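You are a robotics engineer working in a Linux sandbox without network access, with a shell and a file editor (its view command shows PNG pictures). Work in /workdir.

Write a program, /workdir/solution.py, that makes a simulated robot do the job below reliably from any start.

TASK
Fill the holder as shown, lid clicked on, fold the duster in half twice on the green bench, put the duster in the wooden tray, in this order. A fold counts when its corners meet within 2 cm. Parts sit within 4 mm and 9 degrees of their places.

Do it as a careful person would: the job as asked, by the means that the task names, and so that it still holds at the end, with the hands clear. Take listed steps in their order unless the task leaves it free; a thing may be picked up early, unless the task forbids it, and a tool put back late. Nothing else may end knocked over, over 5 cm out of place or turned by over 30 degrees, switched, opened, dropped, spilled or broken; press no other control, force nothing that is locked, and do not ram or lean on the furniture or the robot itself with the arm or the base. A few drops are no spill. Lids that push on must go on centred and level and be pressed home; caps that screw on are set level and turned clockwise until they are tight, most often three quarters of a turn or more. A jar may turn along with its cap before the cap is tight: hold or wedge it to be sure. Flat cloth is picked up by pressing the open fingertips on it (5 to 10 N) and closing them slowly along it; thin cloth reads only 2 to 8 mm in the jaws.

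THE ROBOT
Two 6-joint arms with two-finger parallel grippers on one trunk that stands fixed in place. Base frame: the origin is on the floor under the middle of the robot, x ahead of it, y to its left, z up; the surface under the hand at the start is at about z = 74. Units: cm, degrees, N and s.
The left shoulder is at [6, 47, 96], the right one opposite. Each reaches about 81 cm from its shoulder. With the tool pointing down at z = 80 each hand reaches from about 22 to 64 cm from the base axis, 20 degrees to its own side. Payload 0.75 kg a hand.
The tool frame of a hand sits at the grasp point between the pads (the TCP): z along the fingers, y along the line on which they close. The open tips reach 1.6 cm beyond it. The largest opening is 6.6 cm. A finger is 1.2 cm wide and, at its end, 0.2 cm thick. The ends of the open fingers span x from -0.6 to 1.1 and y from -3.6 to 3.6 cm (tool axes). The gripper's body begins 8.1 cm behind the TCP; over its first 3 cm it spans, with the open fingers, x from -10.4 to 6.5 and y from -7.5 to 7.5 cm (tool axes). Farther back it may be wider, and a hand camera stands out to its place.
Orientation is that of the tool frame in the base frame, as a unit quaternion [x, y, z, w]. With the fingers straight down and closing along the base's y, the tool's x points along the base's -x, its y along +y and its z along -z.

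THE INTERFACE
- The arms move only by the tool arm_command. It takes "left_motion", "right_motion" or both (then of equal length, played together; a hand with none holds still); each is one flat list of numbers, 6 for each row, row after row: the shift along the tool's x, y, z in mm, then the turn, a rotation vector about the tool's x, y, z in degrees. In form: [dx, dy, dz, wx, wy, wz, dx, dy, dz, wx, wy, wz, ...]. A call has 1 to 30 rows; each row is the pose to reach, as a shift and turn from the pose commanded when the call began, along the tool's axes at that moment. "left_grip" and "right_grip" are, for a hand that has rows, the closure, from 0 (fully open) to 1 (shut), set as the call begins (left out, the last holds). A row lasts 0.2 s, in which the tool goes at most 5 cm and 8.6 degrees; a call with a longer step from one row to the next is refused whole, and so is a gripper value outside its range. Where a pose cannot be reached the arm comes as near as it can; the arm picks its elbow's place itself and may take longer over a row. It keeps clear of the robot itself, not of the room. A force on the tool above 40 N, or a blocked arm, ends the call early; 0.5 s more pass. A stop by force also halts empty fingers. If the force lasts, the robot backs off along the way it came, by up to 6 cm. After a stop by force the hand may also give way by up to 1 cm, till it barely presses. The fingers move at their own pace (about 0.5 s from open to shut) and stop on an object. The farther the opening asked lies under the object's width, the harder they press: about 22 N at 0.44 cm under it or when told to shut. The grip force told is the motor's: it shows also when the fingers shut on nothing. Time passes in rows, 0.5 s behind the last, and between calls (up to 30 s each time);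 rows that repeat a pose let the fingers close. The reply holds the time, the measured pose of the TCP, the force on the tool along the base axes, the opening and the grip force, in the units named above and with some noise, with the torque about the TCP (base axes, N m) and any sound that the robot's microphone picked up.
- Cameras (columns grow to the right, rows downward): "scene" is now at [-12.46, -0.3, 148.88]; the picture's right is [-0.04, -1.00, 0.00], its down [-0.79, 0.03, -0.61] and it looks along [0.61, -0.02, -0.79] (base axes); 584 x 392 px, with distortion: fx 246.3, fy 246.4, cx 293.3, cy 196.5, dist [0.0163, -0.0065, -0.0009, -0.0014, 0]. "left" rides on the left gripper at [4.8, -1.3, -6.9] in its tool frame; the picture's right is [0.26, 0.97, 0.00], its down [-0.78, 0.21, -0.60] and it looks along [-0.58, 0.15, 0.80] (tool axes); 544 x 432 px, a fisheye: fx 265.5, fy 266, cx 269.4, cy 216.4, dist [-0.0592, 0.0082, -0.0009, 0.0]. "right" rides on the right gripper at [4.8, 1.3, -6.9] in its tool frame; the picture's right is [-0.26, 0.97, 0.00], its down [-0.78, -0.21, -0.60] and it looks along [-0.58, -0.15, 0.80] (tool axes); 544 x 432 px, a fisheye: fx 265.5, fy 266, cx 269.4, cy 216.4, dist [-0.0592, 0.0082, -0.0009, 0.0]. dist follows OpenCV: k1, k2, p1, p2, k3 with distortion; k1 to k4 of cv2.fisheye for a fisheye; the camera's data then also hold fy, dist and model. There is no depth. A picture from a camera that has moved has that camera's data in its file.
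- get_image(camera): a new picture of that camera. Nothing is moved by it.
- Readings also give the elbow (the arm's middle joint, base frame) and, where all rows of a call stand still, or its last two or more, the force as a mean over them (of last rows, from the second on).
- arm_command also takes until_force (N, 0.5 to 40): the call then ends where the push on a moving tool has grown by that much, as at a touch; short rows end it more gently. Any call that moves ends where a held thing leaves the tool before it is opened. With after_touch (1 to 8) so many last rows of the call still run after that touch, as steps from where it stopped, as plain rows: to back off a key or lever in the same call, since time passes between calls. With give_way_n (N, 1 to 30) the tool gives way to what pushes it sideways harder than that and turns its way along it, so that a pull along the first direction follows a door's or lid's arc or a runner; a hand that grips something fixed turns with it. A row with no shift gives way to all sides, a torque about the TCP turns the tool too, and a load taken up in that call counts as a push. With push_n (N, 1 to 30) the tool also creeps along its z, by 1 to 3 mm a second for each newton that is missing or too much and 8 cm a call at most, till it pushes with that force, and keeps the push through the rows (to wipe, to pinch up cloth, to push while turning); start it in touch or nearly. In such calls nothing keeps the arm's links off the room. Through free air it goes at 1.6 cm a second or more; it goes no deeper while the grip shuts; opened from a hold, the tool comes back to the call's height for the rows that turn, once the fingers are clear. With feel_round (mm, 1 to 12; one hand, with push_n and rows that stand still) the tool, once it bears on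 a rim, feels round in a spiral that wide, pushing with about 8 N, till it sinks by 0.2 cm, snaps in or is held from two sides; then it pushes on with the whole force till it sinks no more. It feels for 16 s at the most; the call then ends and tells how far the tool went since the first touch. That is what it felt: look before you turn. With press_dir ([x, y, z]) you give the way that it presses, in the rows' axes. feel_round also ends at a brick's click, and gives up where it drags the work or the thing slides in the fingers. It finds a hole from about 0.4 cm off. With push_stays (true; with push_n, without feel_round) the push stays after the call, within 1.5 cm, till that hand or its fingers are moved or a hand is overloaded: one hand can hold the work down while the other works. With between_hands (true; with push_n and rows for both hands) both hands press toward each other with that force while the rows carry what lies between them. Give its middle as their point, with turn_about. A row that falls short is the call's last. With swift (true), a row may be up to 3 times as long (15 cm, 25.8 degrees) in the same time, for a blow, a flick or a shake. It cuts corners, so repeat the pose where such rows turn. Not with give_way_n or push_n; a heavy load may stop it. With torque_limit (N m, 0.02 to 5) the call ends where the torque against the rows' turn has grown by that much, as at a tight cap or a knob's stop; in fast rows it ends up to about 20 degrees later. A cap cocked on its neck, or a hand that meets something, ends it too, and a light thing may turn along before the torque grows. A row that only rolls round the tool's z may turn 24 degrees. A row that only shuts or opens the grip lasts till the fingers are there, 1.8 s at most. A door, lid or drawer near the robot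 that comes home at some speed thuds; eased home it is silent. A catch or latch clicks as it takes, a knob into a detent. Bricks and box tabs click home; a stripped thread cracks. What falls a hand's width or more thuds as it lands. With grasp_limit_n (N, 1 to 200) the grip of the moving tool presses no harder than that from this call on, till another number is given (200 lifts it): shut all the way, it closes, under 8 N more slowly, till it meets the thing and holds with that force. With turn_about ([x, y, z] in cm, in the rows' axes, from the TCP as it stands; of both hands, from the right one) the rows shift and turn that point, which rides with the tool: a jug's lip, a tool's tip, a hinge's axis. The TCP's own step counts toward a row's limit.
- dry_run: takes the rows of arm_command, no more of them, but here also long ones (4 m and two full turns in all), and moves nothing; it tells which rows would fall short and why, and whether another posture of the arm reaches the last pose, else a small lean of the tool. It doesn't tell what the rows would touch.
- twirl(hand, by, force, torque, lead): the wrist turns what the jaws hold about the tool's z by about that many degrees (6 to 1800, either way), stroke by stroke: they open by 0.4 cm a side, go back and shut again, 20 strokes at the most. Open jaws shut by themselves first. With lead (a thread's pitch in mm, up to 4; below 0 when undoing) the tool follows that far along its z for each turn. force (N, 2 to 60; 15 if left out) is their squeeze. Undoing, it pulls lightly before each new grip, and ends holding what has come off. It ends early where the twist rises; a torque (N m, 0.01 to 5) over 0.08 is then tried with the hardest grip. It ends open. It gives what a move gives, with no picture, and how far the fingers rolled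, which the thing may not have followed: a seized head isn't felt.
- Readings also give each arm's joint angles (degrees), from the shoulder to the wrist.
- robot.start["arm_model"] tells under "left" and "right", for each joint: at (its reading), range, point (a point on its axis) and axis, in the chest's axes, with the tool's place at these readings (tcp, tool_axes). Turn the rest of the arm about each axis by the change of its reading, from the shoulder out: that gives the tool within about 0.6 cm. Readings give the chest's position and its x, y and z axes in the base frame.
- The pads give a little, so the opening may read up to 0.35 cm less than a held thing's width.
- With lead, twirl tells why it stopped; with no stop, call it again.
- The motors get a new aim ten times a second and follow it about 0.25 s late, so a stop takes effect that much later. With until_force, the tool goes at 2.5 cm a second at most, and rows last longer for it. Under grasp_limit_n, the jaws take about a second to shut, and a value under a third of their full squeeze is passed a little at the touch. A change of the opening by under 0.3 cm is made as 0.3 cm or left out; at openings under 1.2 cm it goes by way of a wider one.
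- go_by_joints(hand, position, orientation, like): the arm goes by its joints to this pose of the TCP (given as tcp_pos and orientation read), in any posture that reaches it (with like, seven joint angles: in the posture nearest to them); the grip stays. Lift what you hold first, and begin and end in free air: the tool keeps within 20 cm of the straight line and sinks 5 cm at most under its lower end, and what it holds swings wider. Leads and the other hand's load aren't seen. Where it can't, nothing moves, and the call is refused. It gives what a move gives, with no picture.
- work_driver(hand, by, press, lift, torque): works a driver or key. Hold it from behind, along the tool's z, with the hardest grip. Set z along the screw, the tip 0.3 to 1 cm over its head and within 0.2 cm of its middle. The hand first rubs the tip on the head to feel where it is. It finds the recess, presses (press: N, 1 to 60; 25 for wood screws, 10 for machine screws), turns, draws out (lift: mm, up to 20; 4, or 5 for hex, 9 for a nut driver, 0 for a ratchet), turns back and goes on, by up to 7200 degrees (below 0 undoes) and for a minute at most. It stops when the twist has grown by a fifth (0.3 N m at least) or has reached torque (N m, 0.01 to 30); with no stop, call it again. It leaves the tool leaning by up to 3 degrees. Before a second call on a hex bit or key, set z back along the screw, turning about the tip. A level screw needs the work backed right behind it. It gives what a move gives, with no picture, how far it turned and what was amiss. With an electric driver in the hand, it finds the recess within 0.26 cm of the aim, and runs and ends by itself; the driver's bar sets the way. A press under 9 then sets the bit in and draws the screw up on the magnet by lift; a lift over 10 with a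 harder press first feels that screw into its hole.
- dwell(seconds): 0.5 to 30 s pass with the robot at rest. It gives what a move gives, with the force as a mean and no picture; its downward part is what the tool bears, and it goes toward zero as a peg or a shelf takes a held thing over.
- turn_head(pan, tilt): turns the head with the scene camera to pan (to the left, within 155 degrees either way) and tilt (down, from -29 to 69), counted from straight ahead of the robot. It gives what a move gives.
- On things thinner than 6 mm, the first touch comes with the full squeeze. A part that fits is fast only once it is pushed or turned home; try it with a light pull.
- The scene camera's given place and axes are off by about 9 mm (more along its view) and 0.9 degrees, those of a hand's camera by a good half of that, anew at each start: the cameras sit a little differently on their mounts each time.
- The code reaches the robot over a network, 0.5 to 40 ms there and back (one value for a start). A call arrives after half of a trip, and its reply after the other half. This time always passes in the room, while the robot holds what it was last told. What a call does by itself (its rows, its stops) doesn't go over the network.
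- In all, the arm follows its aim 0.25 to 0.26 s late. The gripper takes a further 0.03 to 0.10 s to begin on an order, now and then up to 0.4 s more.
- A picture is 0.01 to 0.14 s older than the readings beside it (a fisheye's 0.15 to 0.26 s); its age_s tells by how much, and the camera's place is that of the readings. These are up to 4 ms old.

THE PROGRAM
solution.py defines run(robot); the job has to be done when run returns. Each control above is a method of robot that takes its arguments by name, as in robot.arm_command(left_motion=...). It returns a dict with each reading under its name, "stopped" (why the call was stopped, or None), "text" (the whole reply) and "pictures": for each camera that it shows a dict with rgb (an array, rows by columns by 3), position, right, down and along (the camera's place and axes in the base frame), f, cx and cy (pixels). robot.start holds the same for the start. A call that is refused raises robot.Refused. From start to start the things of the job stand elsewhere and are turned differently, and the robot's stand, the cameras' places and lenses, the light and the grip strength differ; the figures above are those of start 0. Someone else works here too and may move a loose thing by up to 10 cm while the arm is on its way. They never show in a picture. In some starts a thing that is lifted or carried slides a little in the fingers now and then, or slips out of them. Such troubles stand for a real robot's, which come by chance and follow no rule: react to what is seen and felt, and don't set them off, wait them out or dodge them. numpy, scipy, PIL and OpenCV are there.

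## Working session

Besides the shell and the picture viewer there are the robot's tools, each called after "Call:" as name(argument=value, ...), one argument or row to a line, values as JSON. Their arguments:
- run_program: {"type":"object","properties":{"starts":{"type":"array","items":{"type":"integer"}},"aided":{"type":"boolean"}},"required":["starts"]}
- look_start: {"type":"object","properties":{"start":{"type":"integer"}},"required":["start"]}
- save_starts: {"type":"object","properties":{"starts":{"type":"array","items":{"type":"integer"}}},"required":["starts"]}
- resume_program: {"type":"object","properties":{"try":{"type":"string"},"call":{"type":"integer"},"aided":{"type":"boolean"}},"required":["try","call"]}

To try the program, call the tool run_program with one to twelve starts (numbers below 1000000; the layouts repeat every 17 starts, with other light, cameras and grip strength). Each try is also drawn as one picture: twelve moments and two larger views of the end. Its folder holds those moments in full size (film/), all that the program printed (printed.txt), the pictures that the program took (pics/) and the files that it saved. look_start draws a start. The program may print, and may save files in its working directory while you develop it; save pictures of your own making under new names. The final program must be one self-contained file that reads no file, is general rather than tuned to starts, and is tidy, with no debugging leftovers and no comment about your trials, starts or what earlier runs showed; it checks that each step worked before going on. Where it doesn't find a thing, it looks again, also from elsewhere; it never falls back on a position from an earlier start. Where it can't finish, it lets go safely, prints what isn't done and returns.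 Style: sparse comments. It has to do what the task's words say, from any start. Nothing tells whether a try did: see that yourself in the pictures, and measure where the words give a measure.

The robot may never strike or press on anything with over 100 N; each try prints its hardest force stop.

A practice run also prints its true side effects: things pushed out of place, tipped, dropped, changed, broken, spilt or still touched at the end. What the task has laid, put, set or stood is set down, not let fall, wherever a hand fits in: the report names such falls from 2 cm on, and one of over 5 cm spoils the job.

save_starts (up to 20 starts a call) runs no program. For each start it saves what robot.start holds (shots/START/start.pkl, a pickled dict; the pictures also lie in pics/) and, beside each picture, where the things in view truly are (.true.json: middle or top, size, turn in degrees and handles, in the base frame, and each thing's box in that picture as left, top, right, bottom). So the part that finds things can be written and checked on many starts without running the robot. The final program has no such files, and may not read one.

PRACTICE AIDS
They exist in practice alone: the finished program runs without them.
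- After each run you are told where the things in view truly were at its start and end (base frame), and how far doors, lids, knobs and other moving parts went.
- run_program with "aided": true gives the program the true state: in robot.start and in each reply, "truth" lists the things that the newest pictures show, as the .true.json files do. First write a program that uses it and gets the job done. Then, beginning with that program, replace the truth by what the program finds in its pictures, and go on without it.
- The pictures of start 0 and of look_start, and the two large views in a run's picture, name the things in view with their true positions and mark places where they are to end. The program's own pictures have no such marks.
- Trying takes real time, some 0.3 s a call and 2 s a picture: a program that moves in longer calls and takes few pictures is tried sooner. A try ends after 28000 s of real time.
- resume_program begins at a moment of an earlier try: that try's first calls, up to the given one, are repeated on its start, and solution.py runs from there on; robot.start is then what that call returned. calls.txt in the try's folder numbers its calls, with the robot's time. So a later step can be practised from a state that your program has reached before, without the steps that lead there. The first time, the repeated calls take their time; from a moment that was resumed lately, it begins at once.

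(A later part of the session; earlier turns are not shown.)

View /workdir/pics/m0.png

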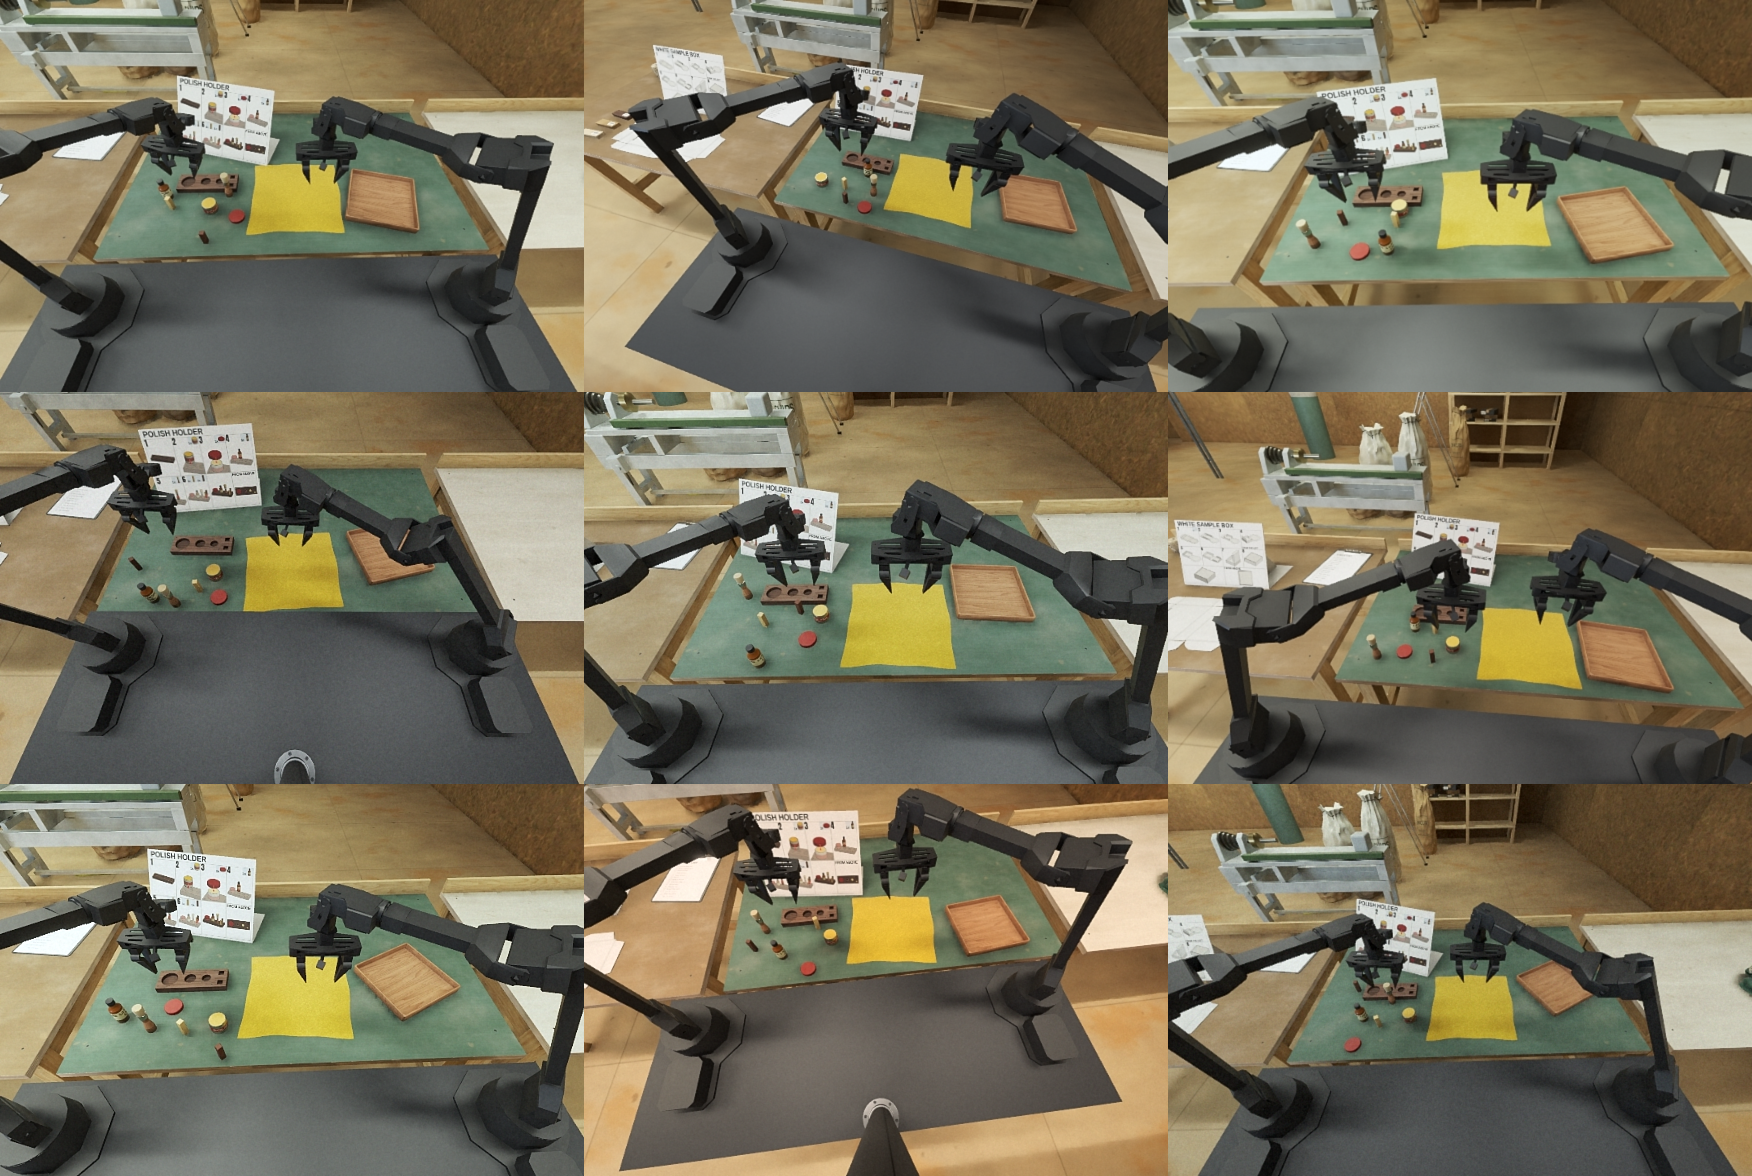

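View /workdir/pics/m1.png

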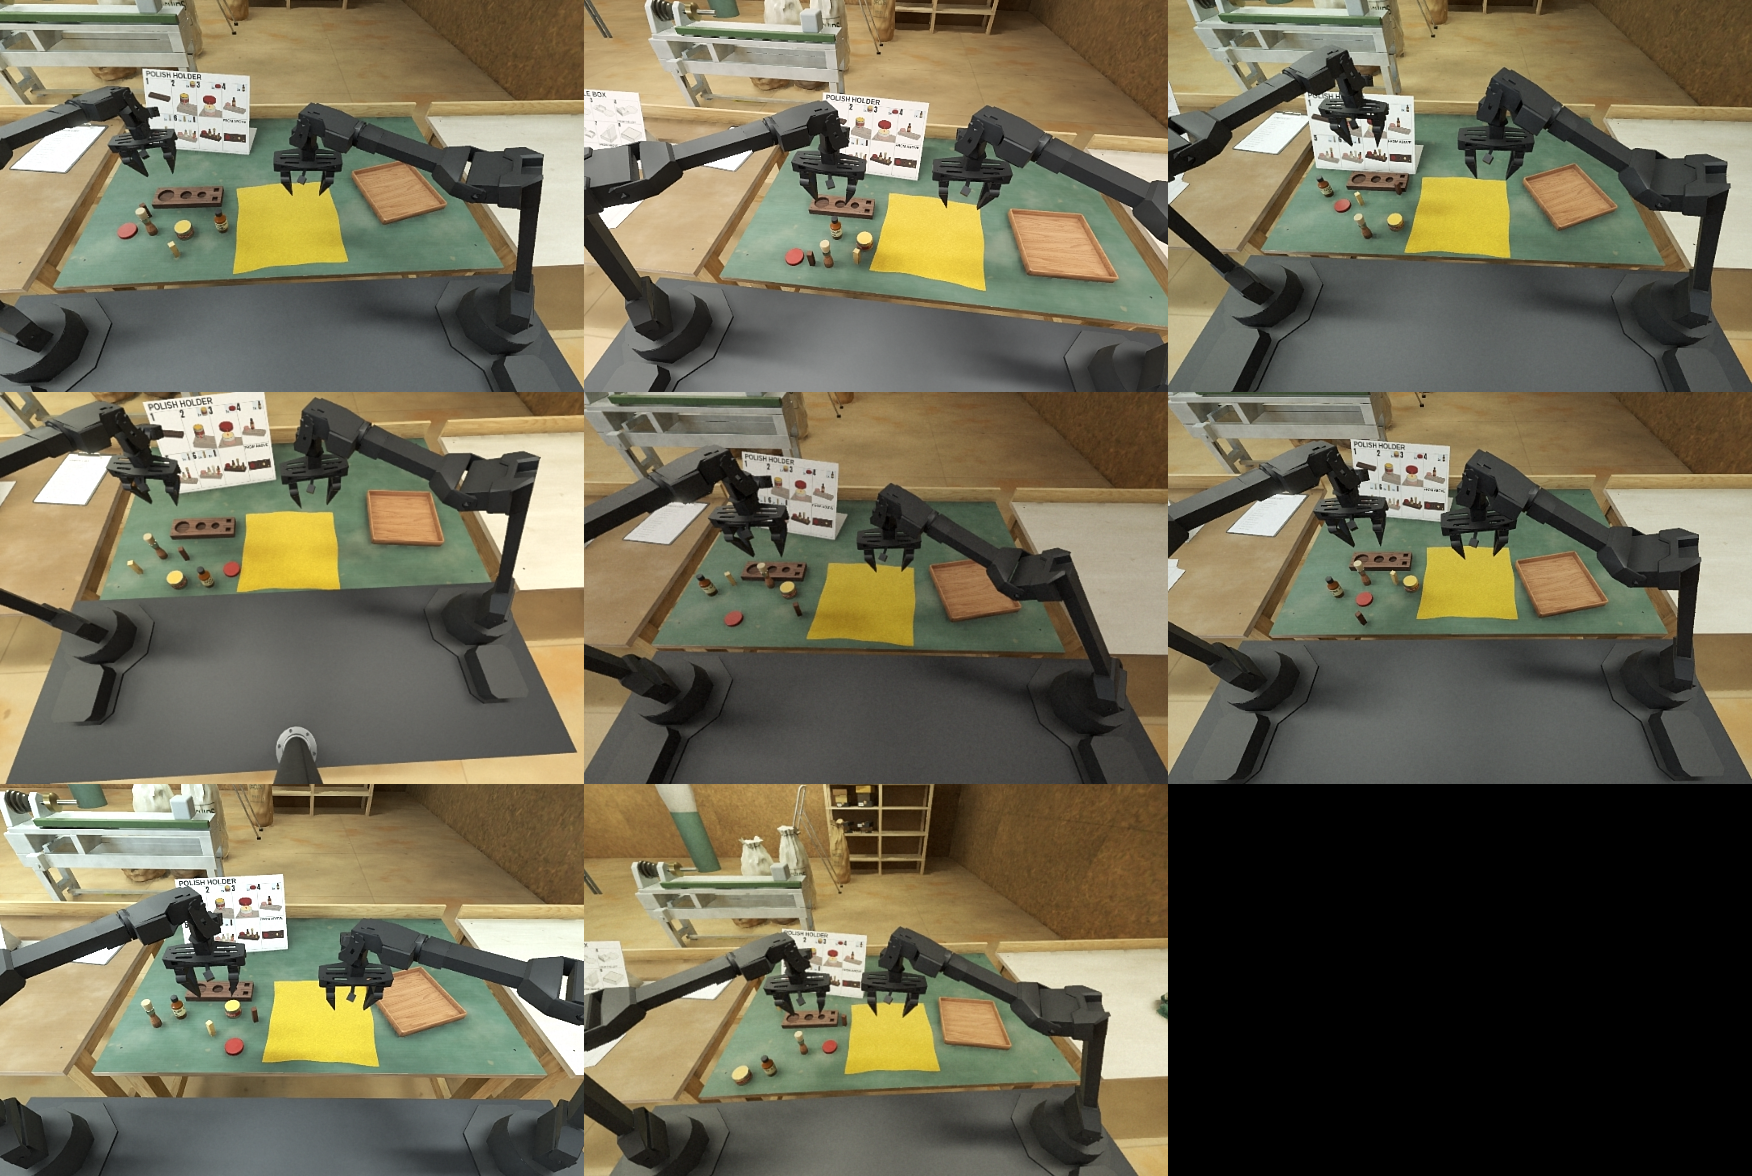

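```bash
cd /workdir; cat > solution.py <<'E'
import numpy as np, cv2, time, os, sys
from scipy.spatial.transform import Rotation as Rot
R0=np.diag([-1.,1,-1])
def run(robot):
    print(os.getcwd(), sys.version, os.listdir('.'), [a for a in dir(robot) if not a.startswith('_')])
    s=robot.start
    print(s.get('truth'))
    cmd={h:[np.array(s[h+'_tcp_pos']),Rot.from_quat(s[h+'_orientation']).as_matrix()] for h in('left','right')}
    def move(h,p,R,**kw):
        p0,Ra=cmd[h]
        d=Ra.T@(np.array(p)-p0)*10; w=Rot.from_matrix(Ra.T@R).as_rotvec(degrees=True)
        n=int(max(1,np.ceil(np.linalg.norm(d)/30),np.ceil(np.linalg.norm(w)/7)))
        rows=[np.r_[d,w]*(i+1)/n for i in range(n)]+[np.r_[d,w]]*2
        t=time.time()
        r=robot.arm_command(**{h+'_motion':[float(x) for x in np.concatenate(rows)]},**kw)
        cmd[h]=[np.array(p,float),R]
        print('MOVE',p,'real',time.time()-t,list(r['pictures']));print(r['text'])
        return r
    def pitch(a): return Rot.from_euler('y',-a,degrees=True).as_matrix()@R0
    r=move('left',[50,28,100],pitch(30))
    print(r.keys())
    t=time.time();r=robot.get_image(camera='left');print(time.time()-t,r.keys(),r['text'])
    move('left',[62,28,96],pitch(35)); robot.get_image(camera='left')
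    move('left',[62,18,96],pitch(35)); robot.get_image(camera='left')
    move('left',[62,36,96],pitch(35)); robot.get_image(camera='left')
    move('left',[64,20,90],pitch(35)); robot.get_image(camera='left')
    move('left',[64,34,90],pitch(35)); robot.get_image(camera='left')
    move('left',[50,33,92],pitch(0)); robot.get_image(camera='left')
    move('left',[50,33,92],pitch(-25)); robot.get_image(camera='left')
    move('left',[42,33,92],pitch(-25),left_grip=1.0); robot.get_image(camera='left')
    robot.get_image(camera='scene')
    try: print(robot.dry_run(left_motion=[-400,0,0,0,0,0]))
    except Exception as e: print(e)
E
```

```text
(no output)
```

Call:
run_program(
  starts=[0],
  aided=true,
)

```text
start 0: the program ran to its end; ended at 17 s after 20 calls; force stops 0; side effects: none; picture: runs/003_start0/film.png
truly, at the start (base frame, cm): polish tin middle [42.6, 28.0, 76.1], turned -127.0 degrees; lemon oil bottle middle [49.0, 45.1, 78.7], turned 162.0 degrees; round wax brush middle [49.6, 22.2, 79.6], turned -173.0 degrees; pale filler stick middle [43.6, 42.2, 77.1], turned 76.0 degrees; dark filler stick middle [29.1, 27.3, 77.1], turned -91.0 degrees; red lid middle [39.0, 18.1, 74.6], turned 103.0 degrees; duster middle [49.1, -3.8, 74.0], its own corners [[31.6, 14.1, 74.1], [31.5, -20.2, 74.1], [65.7, -21.0, 74.1], [65.8, 13.4, 74.1]], 100% lying open; green bench top [65.0, -3.0, 74.0], turned -90.0 degrees; wooden tray top [45.5, -36.4, 74.5], turned -105.0 degrees; wooden tray middle [45.5, -36.4, 75.5], turned -105.0 degrees; leaflet middle [80.7, 25.6, 87.3], turned -107.0 degrees
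truly, at the end (base frame, cm): polish tin middle [42.6, 28.0, 76.1], turned -127.0 degrees; lemon oil bottle middle [49.0, 45.1, 78.7], turned 162.0 degrees; round wax brush middle [49.6, 22.2, 79.6], turned -173.0 degrees; pale filler stick middle [43.6, 42.2, 77.1], turned 76.0 degrees; dark filler stick middle [29.1, 27.3, 77.1], turned -91.0 degrees; red lid middle [39.0, 18.1, 74.6], turned 103.0 degrees; duster middle [49.1, -3.8, 74.0], its own corners [[31.6, 14.1, 74.1], [31.5, -20.2, 74.1], [65.7, -21.0, 74.1], [65.8, 13.4, 74.1]], 100% lying open; green bench top [65.0, -3.0, 74.0], turned -90.0 degrees; wooden tray top [45.5, -36.4, 74.5], turned -105.0 degrees; wooden tray middle [45.5, -36.4, 75.5], turned -105.0 degrees; leaflet middle [80.7, 25.6, 87.3], turned -107.0 degrees
elbow: [24.0, 41.31, 120.01]
right_tcp_pos: [33.9, -9.57, 99.29]
right_orientation: [-0.002, 1.0, -0.011, -0.004]
right_wrist_force: [-0.7, -0.3, -1.1]
right_mean force: [0.29, -0.4, -0.17]
right_wrist_torque: [0.0, 0.01, 0.0]
right_width: 6.6
right_gripper_force: 0.1
right_joint angles: [53.5, 22.9, 0.0, 71.0, -0.3, 87.3, 53.2]
right_elbow: [16.21, -33.2, 121.3]
left joints allow a turn about the tool's z of: [190.0, -150.0]
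chest position: [-0.0, 0.01, 96.0]
chest axes: [[1.0, 0.0, 0.0], [0.0, 1.0, 0.0], [0.0, 0.0, 1.0]]
head pan, tilt: [-2.1, 52.5]
{'stopped': None, 'text': 'left hand would fall short: row 1 (row 1: joint 2 at its end (1 is at the shoulder); short by 24.7 cm and 0.0 degrees; no clear posture reaches the last pose from here)', 'left hand would fall short': 'row 1 (row 1: joint 2 at its end (1 is at the shoulder); short by 24.7 cm and 0.0 degrees; no clear posture reaches the last pose from here)', 'truth': [{'name': 'polish tin', 'centre': [42.6, 28.0, 76.1], 'size': [5.2, 5.2, 4.2], 'yaw': -127.0, 'tilt': 0, 'foot_top_z': [74.0, 78.2]}, {'name': 'lemon oil bottle', 'centre': [49.0, 45.1, 78.7], 'size': [3.6, 3.6, 9.4], 'yaw': 162.0, 'tilt': 0, 'foot_top_z': [74.0, 83.4]}, {'name': 'round wax brush', 'centre': [49.6, 22.2, 79.6], 'size': [2.8, 2.8, 11.2], 'yaw': -173.0, 'tilt': 0, 'foot_top_z': [74.0, 85.2]}, {'name': 'pale filler stick', 'centre': [43.6, 42.2, 77.1], 'size': [1.6, 1.6, 6.2], 'yaw': 76.0, 'tilt': 0, 'foot_top_z': [74.0, 80.2]}, {'name': 'dark filler stick', 'centre': [29.1, 27.3, 77.1], 'size': [1.6, 1.6, 6.2], 'yaw': -91.0, 'tilt': 0, 'foot_top_z': [74.0, 80.2]}, {'name': 'red lid', 'centre': [39.0, 18.1, 74.6], 'size': [5.7, 5.7, 1.2], 'yaw': 103.0, 'tilt': 0, 'foot_top_z': [74.0, 75.2]}, {'name': 'duster', 'centre': [49.1, -3.8, 74.0], 'corners': [[65.7, -21.0, 74.1], [65.8, 13.4, 74.1], [31.6, 14.1, 74.1], [31.5, -20.2, 74.1]], 'top_z': 74.4, 'own_corners': [[31.6, 14.1, 74.1], [31.5, -20.2, 74.1], [65.7, -21.0, 74.1], [65.8, 13.4, 74.1]], 'lies_open': 1.0}, {'name': 'green bench', 'top': [65.0, -3.0, 74.0], 'size': [128.0, 80.0], 'yaw': -90.0}, {'name': 'wooden tray', 'top': [45.5, -36.4, 74.5], 'size': [23.6, 23.6], 'yaw': -105.0}, {'name': 'wooden tray',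 'centre': [45.5, -36.4, 75.5], 'size': [25.0, 25.0, 3.0], 'yaw': -105.0, 'tilt': 0, 'foot_top_z': [74.0, 77.0]}, {'name': 'leaflet', 'centre': [80.7, 25.6, 87.3], 'size': [42.0, 19.3, 26.5], 'yaw': -107.0, 'tilt': 0, 'foot_top_z': [74.0, 100.5]}], 'pictures': {}}
```

```bash
cd /workdir/runs/003_start0; ls . pics film; cat calls.txt | cut -c1-200 | head -30; head -c 5000 printed.txt | cut -c1-600; grep -E "MOVE|left_tcp|left_ori|left_mean|left_width" printed.txt | cut -c1-150| tail -42
```

```text
.:
calls.txt
film
film.png
pics
printed.txt
solution.py

film:
00_0s.png
01_0s.png
02_6s.png
03_6s.png
04_12s.png
05_12s.png
06_17s.png
07_17s.png
08_17s.png
09_17s.png
10_17s.png
11_17s.png

pics:
000_left.json
000_left.png
000_right.json
000_right.png
000_scene.json
000_scene.png
002_left.json
002_left.png
004_left.json
004_left.png
007_left.json
007_left.png
009_left.json
009_left.png
011_left.json
011_left.png
014_left.json
014_left.png
016_left.json
016_left.png
018_left.json
018_left.png
021_left.json
021_left.png
022_scene.json
022_scene.png
1 2.0 s arm_command
2 2.0 s get_image
3 4.0 s arm_command
4 4.0 s get_image
5 5.7 s arm_command
6 5.7 s get_image
7 7.9 s arm_command
8 7.9 s get_image
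9 10.1 s arm_command
10 10.1 s get_image
11 12.0 s arm_command
12 12.0 s get_image
13 14.0 s arm_command
14 14.0 s get_image
15 15.8 s arm_command
16 15.8 s get_image
17 17.3 s arm_command
18 17.4 s get_image
19 17.4 s get_image
20 17.4 s dry_run
/workdir/runs/003_start0 3.13.15 (main, Aug  5 2026, 12:25:43) [GCC 15.3.0] ['.link', 'solution.py', 'printed.txt', 'pics'] ['Refused', 'start']
[{'name': 'polish tin', 'centre': [42.6, 28.0, 76.1], 'size': [5.2, 5.2, 4.2], 'yaw': -127.0, 'tilt': 0, 'foot_top_z': [74.0, 78.2]}, {'name': 'lemon oil bottle', 'centre': [49.0, 45.1, 78.7], 'size': [3.6, 3.6, 9.4], 'yaw': 162.0, 'tilt': 0, 'foot_top_z': [74.0, 83.4]}, {'name': 'round wax brush', 'centre': [49.6, 22.2, 79.6], 'size': [2.8, 2.8, 11.2], 'yaw': -173.0, 'tilt': 0, 'foot_top_z': [74.0, 85.2]}, {'name': 'pale filler stick', 'centre': [43.6, 42.2, 77.1], 'size': [1.6, 1.6, 6.2], 'yaw': 76.0, 'tilt': 0, 'foot_top_z': [74.0, 80.2]}, {'name': 'dark filler stick', 'centre': [29.1, 27.3
MOVE [50, 28, 100] real 0.814711332321167 []
t: 2.0
left_tcp_pos: [49.86, 28.41, 100.05]
left_orientation: [0.0, 0.968, 0.001, 0.252]
left_wrist_force: [-2.6, 1.7, -1.0]
left_mean force: [-1.71, 1.38, -0.16]
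left_wrist_torque: [0.01, 0.06, -0.06]
left_width: 6.6
left_gripper_force: 0.1
left_joint angles: [28.7, 7.5, 0.0, 97.0, -17.8, 50.9, 36.8]
left_elbow: [14.61, 42.31, 125.01]
right_tcp_pos: [33.92, -9.59, 99.29]
right_orientation: [-0.002, 1.0, -0.011, -0.004]
right_wrist_force: [0.3, -0.9, 0.4]
right_mean force: [-0.47, -0.05, 0.05]
right_wrist_torque: [0.04, -0.01, 0.04]
right_width: 6.6
right_gripper_force: 0.0
right_joint angles: [53.4, 22.9, 0.0, 71.0, -0.3, 87.3, 53.2]
right_elbow: [16.21, -33.2, 121.3]
left joints allow a turn about the tool's z of: [210.0, -130.0]
chest position: [-0.0, 0.01, 96.0]
chest axes: [[1.0, 0.0, 0.0], [0.0, 1.0, 0.0], [0.0, 0.0, 1.0]]
head pan, tilt: [-2.1, 52.5]
dict_keys(['stopped', 'text', 't', 'left_tcp_pos', 'left_orientation', 'left_wrist_force', 'left_mean force', 'left_wrist_torque', 'left_width', 'left_gripper_force', 'left_joint angles', 'left_elbow', 'right_tcp_pos', 'right_orientation', 'right_wrist_force', 'right_mean force', 'right_wrist_torque', 'right_width', 'right_gripper_force', 'right_joint angles', 'right_elbow', "left joints allow a turn about the tool's z of", 'chest position', 'chest axes', 'head pan, tilt', 'truth', 'pictures'])
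0.9320638179779053 dict_keys(['stopped', 'text', 'taken', 'truth', 'pictures']) taken
MOVE [62, 28, 96] real 0.8945918083190918 []
t: 4.0
left_tcp_pos: [61.72, 27.8, 96.01]
left_orientation: [-0.002, 0.955, -0.002, 0.297]
left_wrist_force: [-3.8, 1.2, -0.4]
left_mean force: [-2.51, 1.03, -0.04]
left_wrist_torque: [-0.01, 0.05, 0.04]
left_width: 6.6
left_gripper_force: 0.0
left_joint angles: [23.3, 27.8, 0.0, 76.2, -18.2, 45.2, 32.8]
left_elbow: [23.7, 39.39, 119.7]
right_tcp_pos: [33.92, -9.59, 99.29]
right_orientation: [-0.002, 1.0, -0.011, -0.004]
right_wrist_force: [-0.2, -0.2, -0.8]
right_mean force: [0.15, -0.02, -0.32]
right_wrist_torque: [0.01, 0.02, 0.0]
right_width: 6.6
right_gripper_force: 0.1
right_joint angles: [53.4, 22.9, 0.0, 71.0, -0.3, 87.3, 53.2]
right_elbow: [16.21, -33.2, 121.3]
left joints allow a turn about the tool's z of: [200.0, -140.0]
chest position: [-0.0, 0.01, 96.0]
chest axes: [[1.0, 0.0, 0.0], [0.0, 1.0, 0.0], [0.0, 0.0, 1.0]]
head pan, tilt: [-2.1, 52.5]
MOVE [62, 18, 96] real 0.7207579612731934 []
t: 5.7
left_tcp_pos: [61.76, 18.12, 95.98]
left_orientation: [0.003, 0.954, 0.002, 0.298]
left_wrist_force: [-4.2, 2.7, -0.6]
left_mean force: [-3.39, 2.2, -0.26]
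left_wrist_torque: [-0.02, -0.02, -0.05]
left_width: 6.6
left_gripper_force: 0.1
left_joint angles: [33.1, 38.1, 0.0, 58.6, -22.2, 55.3, 40.9]
left_elbow: [25.41, 34.3, 115.9]
right_tcp_pos: [33.92, -9.58, 99.29]
right_orientation: [-0.002, 1.0, -0.011, -0.004]
right_wrist_force: [0.6, -0.3, -0.6]
right_mean force: [-0.23, -0.21, -0.28]
right_wrist_torque: [0.01, 0.03, 0.01]
right_width: 6.6
right_gripper_force: 0.1
right_joint angles: [53.4, 22.9, 0.0, 71.0, -0.3, 87.3, 53.2]
right_elbow: [16.21, -33.2, 121.3]
left joints allow a turn about the tool's z of: [210.0, -130.0]
chest position: [-0.0, 0.01, 96.0]
chest axes: [[1.0, 0.0, 0.0], [0.0, 1.0, 0.0], [0.0, 0.0, 1.0]]
head p
left_width: 6.6
dict_keys(['stopped', 'text', 't', 'left_tcp_pos', 'left_orientation', 'left_wrist_force', 'left_mean force', 'left_wrist_torque', 'left_width', 'left
MOVE [62, 28, 96] real 0.8945918083190918 []
left_tcp_pos: [61.72, 27.8, 96.01]
left_orientation: [-0.002, 0.955, -0.002, 0.297]
left_mean force: [-2.51, 1.03, -0.04]
left_width: 6.6
MOVE [62, 18, 96] real 0.7207579612731934 []
left_tcp_pos: [61.76, 18.12, 95.98]
left_orientation: [0.003, 0.954, 0.002, 0.298]
left_mean force: [-3.39, 2.2, -0.26]
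left_width: 6.6
MOVE [62, 36, 96] real 0.8538775444030762 []
left_tcp_pos: [61.97, 35.89, 94.98]
left_orientation: [-0.002, 0.957, -0.001, 0.292]
left_mean force: [3.8, -1.14, -0.52]
left_width: 6.6
MOVE [64, 20, 90] real 0.8577704429626465 []
left_tcp_pos: [63.8, 20.19, 89.98]
left_orientation: [0.002, 0.955, 0.001, 0.297]
left_mean force: [-3.27, 1.7, 0.15]
left_width: 6.6
MOVE [64, 34, 90] real 0.7867333889007568 []
left_tcp_pos: [63.96, 34.07, 88.69]
left_orientation: [-0.002, 0.957, 0.0, 0.292]
left_mean force: [3.26, -0.73, -0.52]
left_width: 6.6
MOVE [50, 33, 92] real 0.7659351825714111 []
left_tcp_pos: [50.31, 33.06, 91.52]
left_orientation: [-0.005, 1.0, 0.0, -0.006]
left_mean force: [2.95, -1.29, -0.21]
left_width: 6.6
MOVE [50, 33, 92] real 0.700383186340332 []
left_tcp_pos: [49.87, 32.84, 92.1]
left_orientation: [0.001, 0.976, 0.001, -0.218]
left_mean force: [-3.6, 0.82, -0.15]
left_width: 6.6
MOVE [42, 33, 92] real 0.6251101493835449 []
left_tcp_pos: [42.16, 32.88, 91.38]
left_orientation: [0.001, 0.975, 0.002, -0.221]
left_mean force: [2.57, -0.81, -0.31]
left_width: 0.0
```

```bash
cd /workdir; cat > mont.py <<'E'
import sys,cv2,numpy as np
# usage: mont.py out cols scale files...
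out,cols,sc=sys.argv[1],int(sys.argv[2]),float(sys.argv[3]); fs=sys.argv[4:]
ims=[]
for f in fs:
    im=cv2.imread(f); im=cv2.resize(im,None,fx=sc,fy=sc,interpolation=cv2.INTER_CUBIC if sc>1 else cv2.INTER_AREA)
    cv2.putText(im,'/'.join(f.split('/')[-3:]).replace('/pics','')[-34:],(3,12),0,0.42,(255,255,0),1); ims.append(im)
H=max(i.shape[0] for i in ims);W=max(i.shape[1] for i in ims)
ims=[cv2.copyMakeBorder(i,0,H-i.shape[0],0,W-i.shape[1],0) for i in ims]
while len(ims)%cols: ims.append(ims[0]*0)
cv2.imwrite(out,np.vstack([np.hstack(ims[i:i+cols]) for i in range(0,len(ims),cols)]))
E
python3 mont.py pics/a.png 3 1 runs/003_start0/pics/0{02,04,07,09,11,14,16,18,21}_left.png
```

```text
(no output)
```

View /workdir/pics/a.png

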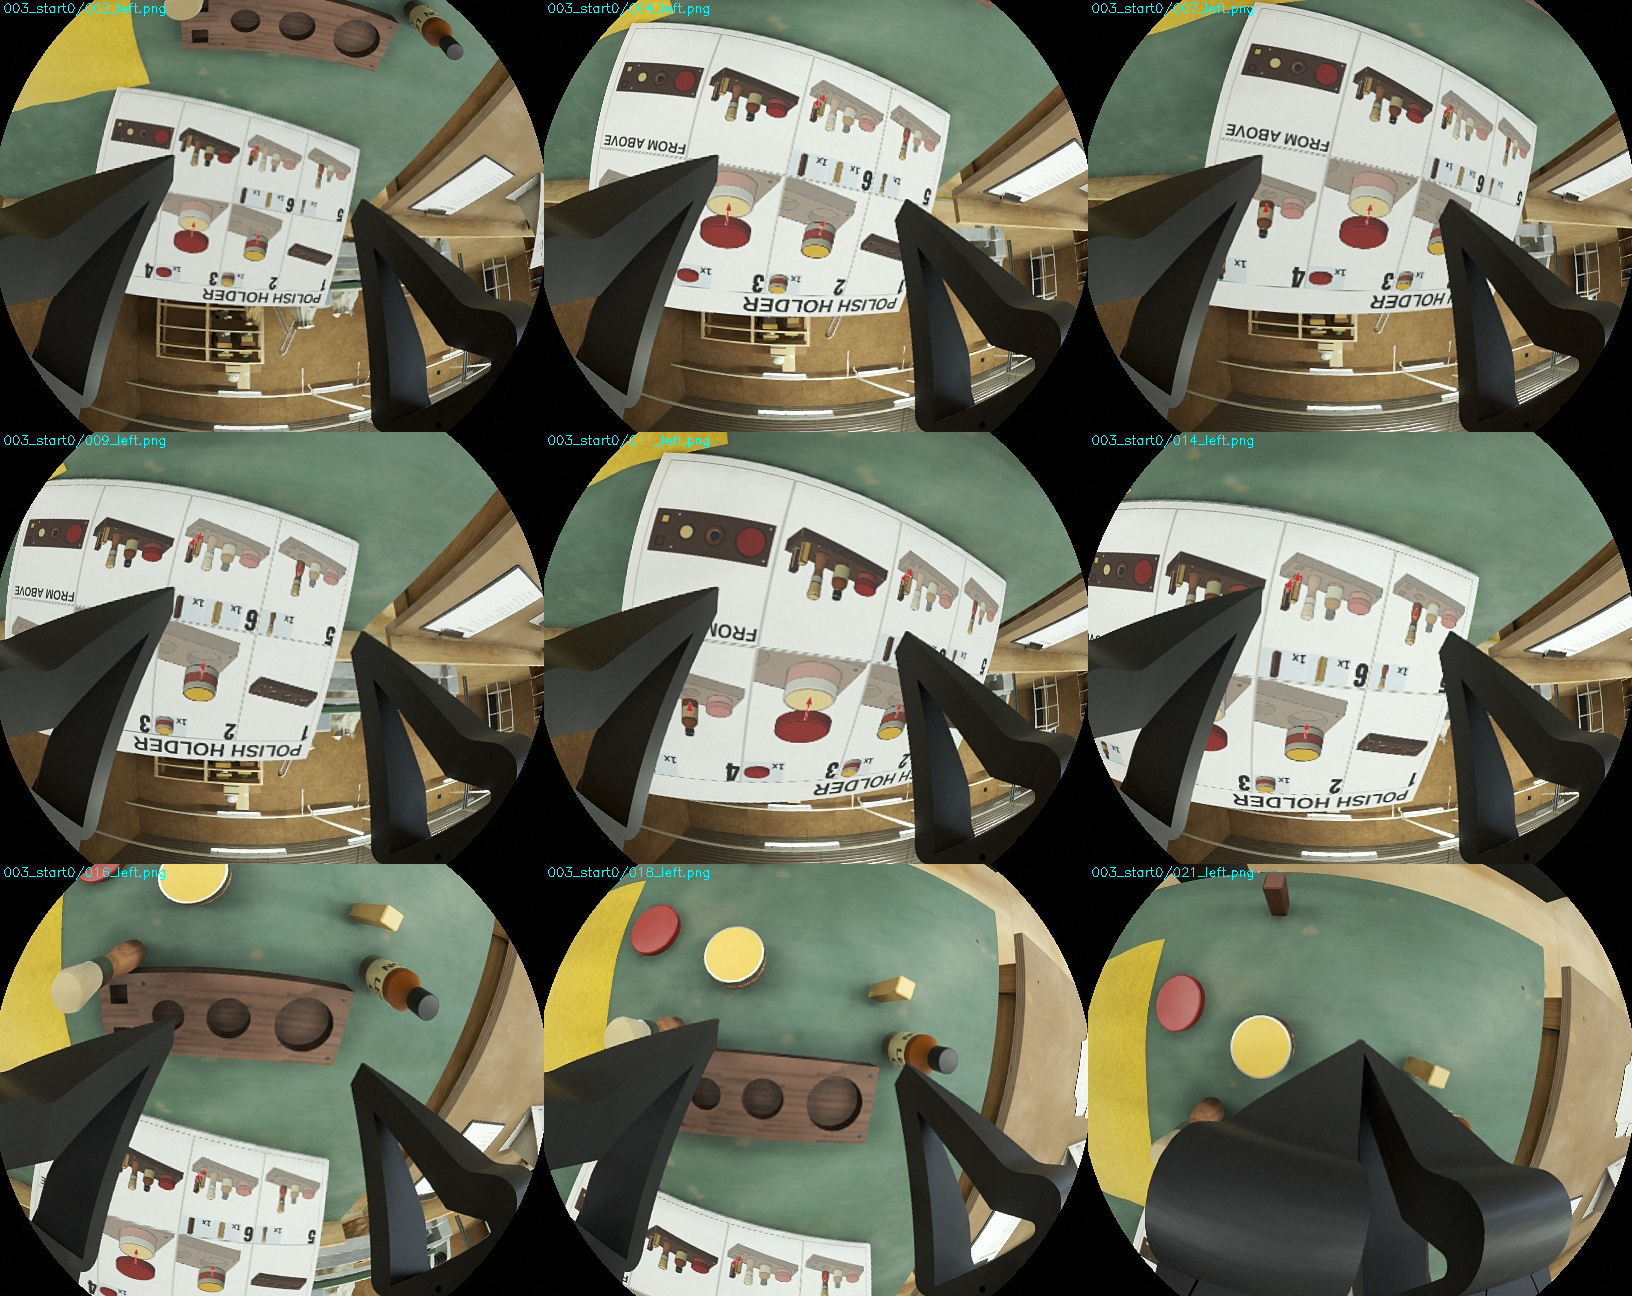

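```bash
cd /workdir; cat > camlib.py <<'E'
import numpy as np,cv2,json
def load(f):
    c=json.load(open(f.replace('.png','.json'))); c['rgb']=cv2.imread(f)[:,:,::-1].copy()
    for k in('position','right','down','along','dist'): c[k]=np.array(c[k],float)
    return c
def proj(c,P):
    R=np.array([c['right'],c['down'],c['along']]); q=(np.asarray(P,float)-c['position'])@R.T
    d=c['dist']
    if c['model']=='fisheye':
        r=np.hypot(q[...,0],q[...,1])+1e-9; t=np.arctan2(r,q[...,2]); td=t*(1+d[0]*t**2+d[1]*t**4+d[2]*t**6+d[3]*t**8)
        x=q[...,0]*td/r;y=q[...,1]*td/r
    else:
        x=q[...,0]/q[...,2];y=q[...,1]/q[...,2];r2=x*x+y*y;k=1+d[0]*r2+d[1]*r2**2
        x,y=x*k+2*d[2]*x*y+d[3]*(r2+2*x*x),y*k+d[2]*(r2+2*y*y)+2*d[3]*x*y
    return np.stack([x*c['f']+c['cx'],y*c['fy']+c['cy']],-1)
def warp(c,o,u,v,W,H):
    g=np.asarray(o)+np.arange(W)[None,:,None]*np.asarray(u)+np.arange(H)[:,None,None]*np.asarray(v)
    m=proj(c,g).astype(np.float32)
    return cv2.remap(c['rgb'],m[...,0],m[...,1],cv2.INTER_CUBIC)
E
python3 - <<'E'
from camlib import *
a=np.radians(-107); u=np.array([np.cos(a),np.sin(a),0]); n=np.array([-u[1],u[0],0])
v=-(np.array([0,0,1.])*np.cos(.6)+n*np.sin(.6))
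out=[]
for k in('011','014'):
    c=load(f'runs/003_start0/pics/{k}_left.png')
    s=0.035
    out.append(warp(c,np.array([80.7,25.6,87.3])-u*24-v*(-1 if k=='011' else -1),u*s,v*s,1400,520))
cv2.imwrite('pics/a.png',np.vstack(out)[:,:,::-1])
E
```

```text
(no output)
```

View /workdir/pics/a.png

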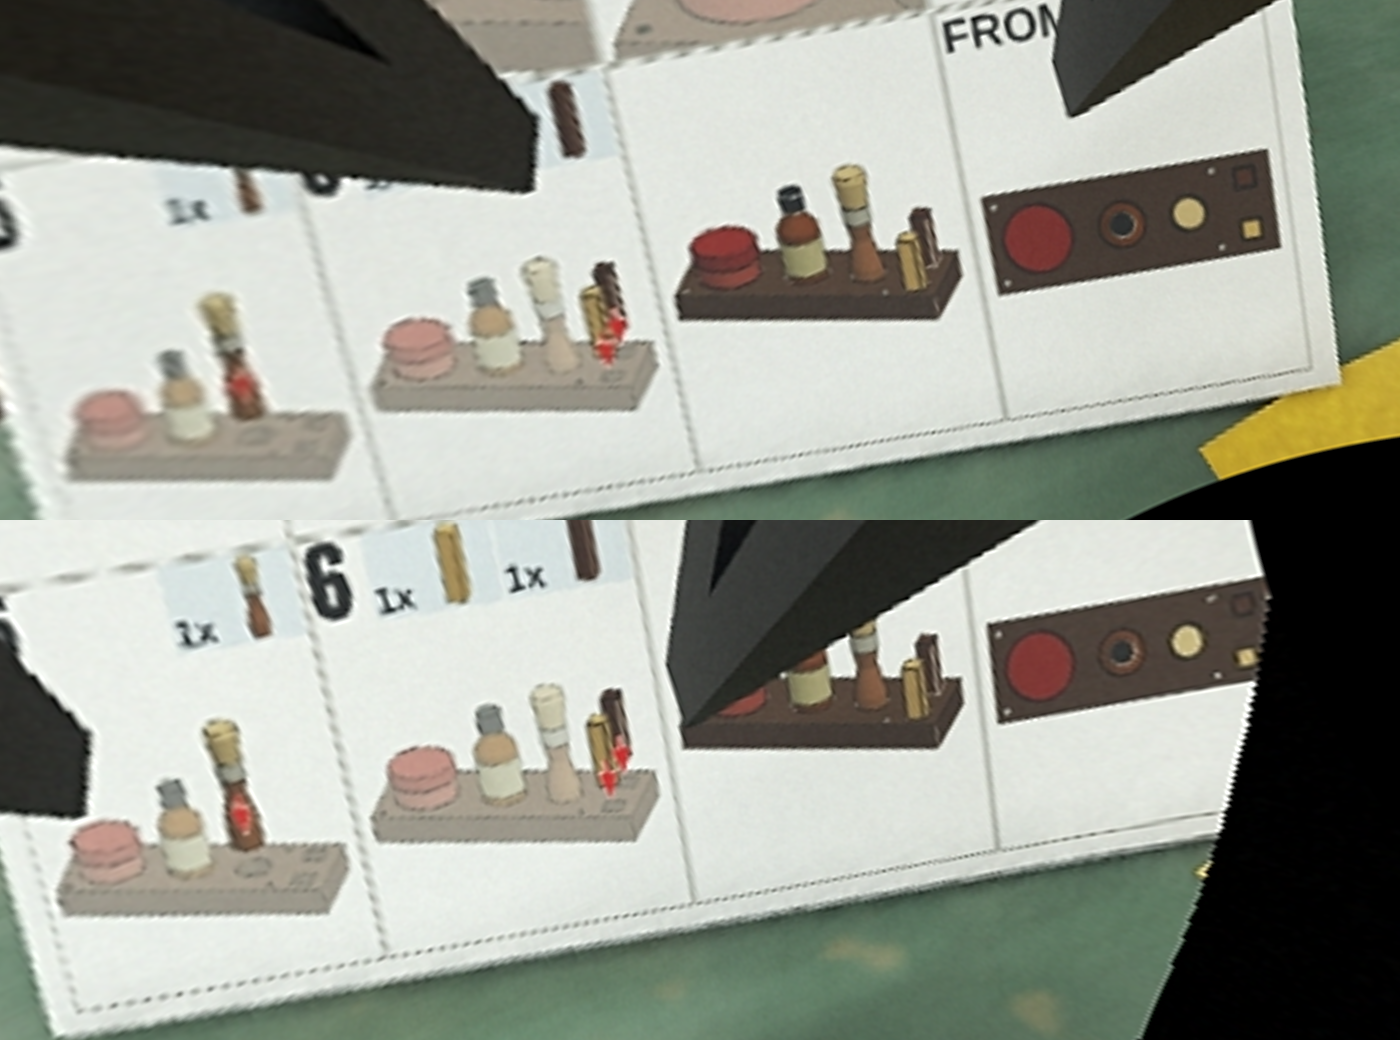

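```bash
cd /workdir; cat > solution.py <<'E'
import numpy as np, cv2, time, os, sys, pickle
from scipy.spatial.transform import Rotation as Rot
R0=np.diag([-1.,1,-1])
def ori(yaw=0,pitch=0,roll=0): return Rot.from_euler('ZYX',[yaw,-pitch,roll],degrees=True).as_matrix()@R0
def run(robot):
    s=robot.start; log=[]; pics=[]
    cmd={h:[np.array(s[h+'_tcp_pos']),Rot.from_quat(s[h+'_orientation']).as_matrix()] for h in('left','right')}
    def move(h,p,R,hold=2,**kw):
        p0,Ra=cmd[h]
        d=Ra.T@(np.array(p)-p0)*10; w=Rot.from_matrix(Ra.T@R).as_rotvec(degrees=True)
        n=int(max(1,np.ceil(np.linalg.norm(d)/30),np.ceil(np.linalg.norm(w)/7)))
        rows=[np.r_[d,w]*(i+1)/n for i in range(n)]+[np.r_[d,w]]*hold
        r=robot.arm_command(**{h+'_motion':[float(x) for x in np.concatenate(rows[:30])]},**kw)
        cmd[h]=[np.array(p,float),R]
        if r['stopped']: print(p,r['stopped'])
        log.append((h,np.array(p,float),R,{k:v for k,v in r.items() if k not in('pictures',)}))
        return r
    def pic(c):
        r=robot.get_image(camera=c); pics.append((c,len(log)-1,r['pictures'][c]))
    T={t['name']:t for t in s['truth']}
    hx,hy=s['left_tcp_pos'][0],s['left_tcp_pos'][1]
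    P=np.array([T[n]['centre'] for n in T if n in('polish tin','red lid','lemon oil bottle','round wax brush','pale filler stick','dark filler stick')])
    cx,cy=P[:,0].mean(),P[:,1].mean()
    move('right',[30,-25,102],ori())
    rng=np.random.default_rng(1)
    for x,y,z,yaw,pt in [(0,0,100,0,-20),(8,0,100,0,-20),(8,10,98,0,-10),(8,-10,98,0,-10),(0,-10,94,0,0),(0,0,92,0,0),(0,10,92,0,0),(-8,10,92,0,0),(-8,0,92,0,0),(-8,-10,92,0,0),
         (6,-10,90,0,0),(6,0,90,0,0),(6,10,90,0,0),(13,10,90,0,0),(13,0,90,0,0),(13,-8,90,0,0),(17,-6,90,0,0),(17,2,90,0,0),
         (14,0,90,40,0),(13,0,90,85,0),(13,8,90,85,0),(2,0,90,85,0),(2,0,90,-40,0),(2,0,90,-85,0),(13,0,90,-85,0),(13,-8,90,-85,0),
         (13,0,90,0,-25),(13,-8,90,0,-25),(5,0,90,0,25),(-8,0,89,0,25),(-8,8,89,0,25),(-8,-8,89,0,25)]:
        move('left',[cx+x,cy+y,z],ori(yaw,pt)); pic('left')
    for g in (0.2,0.4,0.6,0.8,1.0,0.0):
        move('left',[cx,cy,95],ori(),hold=4,left_grip=g); pic('left')
    p=np.array([cx+5,cy,90.])
    for i in range(50):
        move('left',p+rng.normal(size=3)*[.3,1.0][i%2],ori(),hold=1+i%2)
    for yaw in (0,90,-45):
        move('left',[36,15,100],ori(yaw))
        move('right',[36,-8,103],ori(90,50)); pic('right'); pic('scene')
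    move('left',[36,15,100],ori(90),left_grip=0.75); pic('right'); pic('scene')
    pickle.dump(dict(start=s,log=log,pics=pics),open('log.pkl','wb'))
E
```

```text
(no output)
```

Call:
run_program(
  starts=[0,9,14],
  aided=true,
)

```text
start 0: the program ran to its end; ended at 150 s after 142 calls; force stops 0; side effects: none; picture: runs/004_start0/film.png
truly, at the start (base frame, cm): polish tin middle [42.6, 28.0, 76.1], turned -127.0 degrees; lemon oil bottle middle [49.0, 45.1, 78.7], turned 162.0 degrees; round wax brush middle [49.6, 22.2, 79.6], turned -173.0 degrees; pale filler stick middle [43.6, 42.2, 77.1], turned 76.0 degrees; dark filler stick middle [29.1, 27.3, 77.1], turned -91.0 degrees; red lid middle [39.0, 18.1, 74.6], turned 103.0 degrees; duster middle [49.1, -3.8, 74.0], its own corners [[31.6, 14.1, 74.1], [31.5, -20.2, 74.1], [65.7, -21.0, 74.1], [65.8, 13.4, 74.1]], 100% lying open; green bench top [65.0, -3.0, 74.0], turned -90.0 degrees; wooden tray top [45.5, -36.4, 74.5], turned -105.0 degrees; wooden tray middle [45.5, -36.4, 75.5], turned -105.0 degrees; leaflet middle [80.7, 25.6, 87.3], turned -107.0 degrees
truly, at the end (base frame, cm): polish tin middle [42.6, 28.0, 76.1], turned -127.0 degrees; lemon oil bottle middle [49.0, 45.1, 78.7], turned 162.0 degrees; round wax brush middle [49.6, 22.2, 79.6], turned -173.0 degrees; pale filler stick middle [43.6, 42.2, 77.1], turned 76.0 degrees; dark filler stick middle [29.1, 27.3, 77.1], turned -91.0 degrees; red lid middle [39.0, 18.1, 74.6], turned 103.0 degrees; duster middle [49.1, -3.8, 74.0], its own corners [[31.6, 14.1, 74.1], [31.5, -20.2, 74.1], [65.7, -21.0, 74.1], [65.8, 13.4, 74.1]], 100% lying open; green bench top [65.0, -3.0, 74.0], turned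 -90.0 degrees; wooden tray top [45.5, -36.4, 74.5], turned -105.0 degrees; wooden tray middle [45.5, -36.4, 75.5], turned -105.0 degrees

start 9: the program ran to its end; ended at 148 s after 142 calls; force stops 0; side effects: none; picture: runs/004_start9/film.png
truly, at the start (base frame, cm): polish tin middle [40.1, 29.4, 76.1], turned 36.0 degrees; lemon oil bottle middle [41.5, 17.8, 78.7], turned 180.0 degrees; round wax brush middle [41.0, 39.8, 79.6], turned -85.0 degrees; pale filler stick middle [32.5, 30.5, 77.1], turned -55.0 degrees; dark filler stick middle [47.7, 43.1, 77.1], turned 42.0 degrees; red lid middle [41.7, 47.8, 74.6], turned 80.0 degrees; duster middle [44.3, -3.4, 74.0], its own corners [[25.5, 13.2, 74.1], [28.0, -21.1, 74.1], [62.2, -19.3, 74.1], [59.7, 15.0, 74.1]], 100% lying open; green bench top [65.0, -3.0, 74.0], turned -90.0 degrees; wooden tray top [55.9, -44.2, 74.5], turned -75.0 degrees
truly, at the end (base frame, cm): polish tin middle [40.1, 29.4, 76.1], turned 36.0 degrees; lemon oil bottle middle [41.5, 17.8, 78.7], turned 180.0 degrees; round wax brush middle [41.0, 39.8, 79.6], turned -85.0 degrees; pale filler stick middle [32.5, 30.5, 77.1], turned -55.0 degrees; dark filler stick middle [47.7, 43.1, 77.1], turned 42.0 degrees; red lid middle [41.7, 47.8, 74.6], turned 80.0 degrees; duster middle [44.3, -3.4, 74.0], its own corners [[25.5, 13.2, 74.1], [28.0, -21.1, 74.1], [62.2, -19.3, 74.1], [59.7, 15.0, 74.1]], 100% lying open; green bench top [65.0, -3.0, 74.0], turned -90.0 degrees; wooden tray top [55.9, -44.2, 74.5], turned -75.0 degrees

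start 14: the program ran to its end; ended at 148 s after 142 calls; force stops 0; side effects: none; picture: runs/004_start14/film.png
truly, at the start (base frame, cm): polish tin middle [42.9, 17.9, 76.1], turned -173.0 degrees; lemon oil bottle middle [39.8, 43.7, 78.7], turned 147.0 degrees; round wax brush middle [44.9, 34.7, 79.6], turned -68.0 degrees; pale filler stick middle [45.1, 24.0, 77.1], turned -115.0 degrees; dark filler stick middle [28.2, 32.2, 77.1], turned -125.0 degrees; red lid middle [37.4, 34.0, 74.6], turned -174.0 degrees; duster middle [47.0, -3.1, 74.0], its own corners [[29.7, 14.9, 74.1], [29.4, -19.5, 74.1], [63.5, -20.3, 74.1], [63.8, 14.0, 74.1]], 100% lying open; green bench top [65.0, -3.0, 74.0], turned -90.0 degrees; wooden tray top [44.2, -36.3, 74.5], turned -78.0 degrees
truly, at the end (base frame, cm): polish tin middle [42.9, 17.9, 76.1], turned -173.0 degrees; lemon oil bottle middle [39.8, 43.7, 78.7], turned 147.0 degrees; round wax brush middle [44.9, 34.7, 79.6], turned -68.0 degrees; pale filler stick middle [45.1, 24.0, 77.1], turned -115.0 degrees; dark filler stick middle [28.2, 32.2, 77.1], turned -125.0 degrees; red lid middle [37.4, 34.0, 74.6], turned -174.0 degrees; duster middle [47.0, -3.1, 74.0], its own corners [[29.7, 14.9, 74.1], [29.4, -19.5, 74.1], [63.5, -20.3, 74.1], [63.8, 14.0, 74.1]], 100% lying open; green bench top [65.0, -3.0, 74.0], turned -90.0 degrees; wooden tray top [44.2, -36.3, 74.5], turned -78.0 degrees; wooden tray middle [44.2, -36.3, 75.5], turned -78.0 degrees
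```

```bash
cd /workdir; ls runs/004_start9/pics/*.png | wc -l; python3 mont.py pics/a.png 6 0.55 $(ls runs/004_start9/pics/*_left.png | sed -n 2,31p); python3 mont.py pics/b.png 4 0.85 $(ls runs/004_start9/pics/*_right.png | tail -4)  $(ls runs/004_start9/pics/*_scene.png | tail -4)
```

```text
49
```

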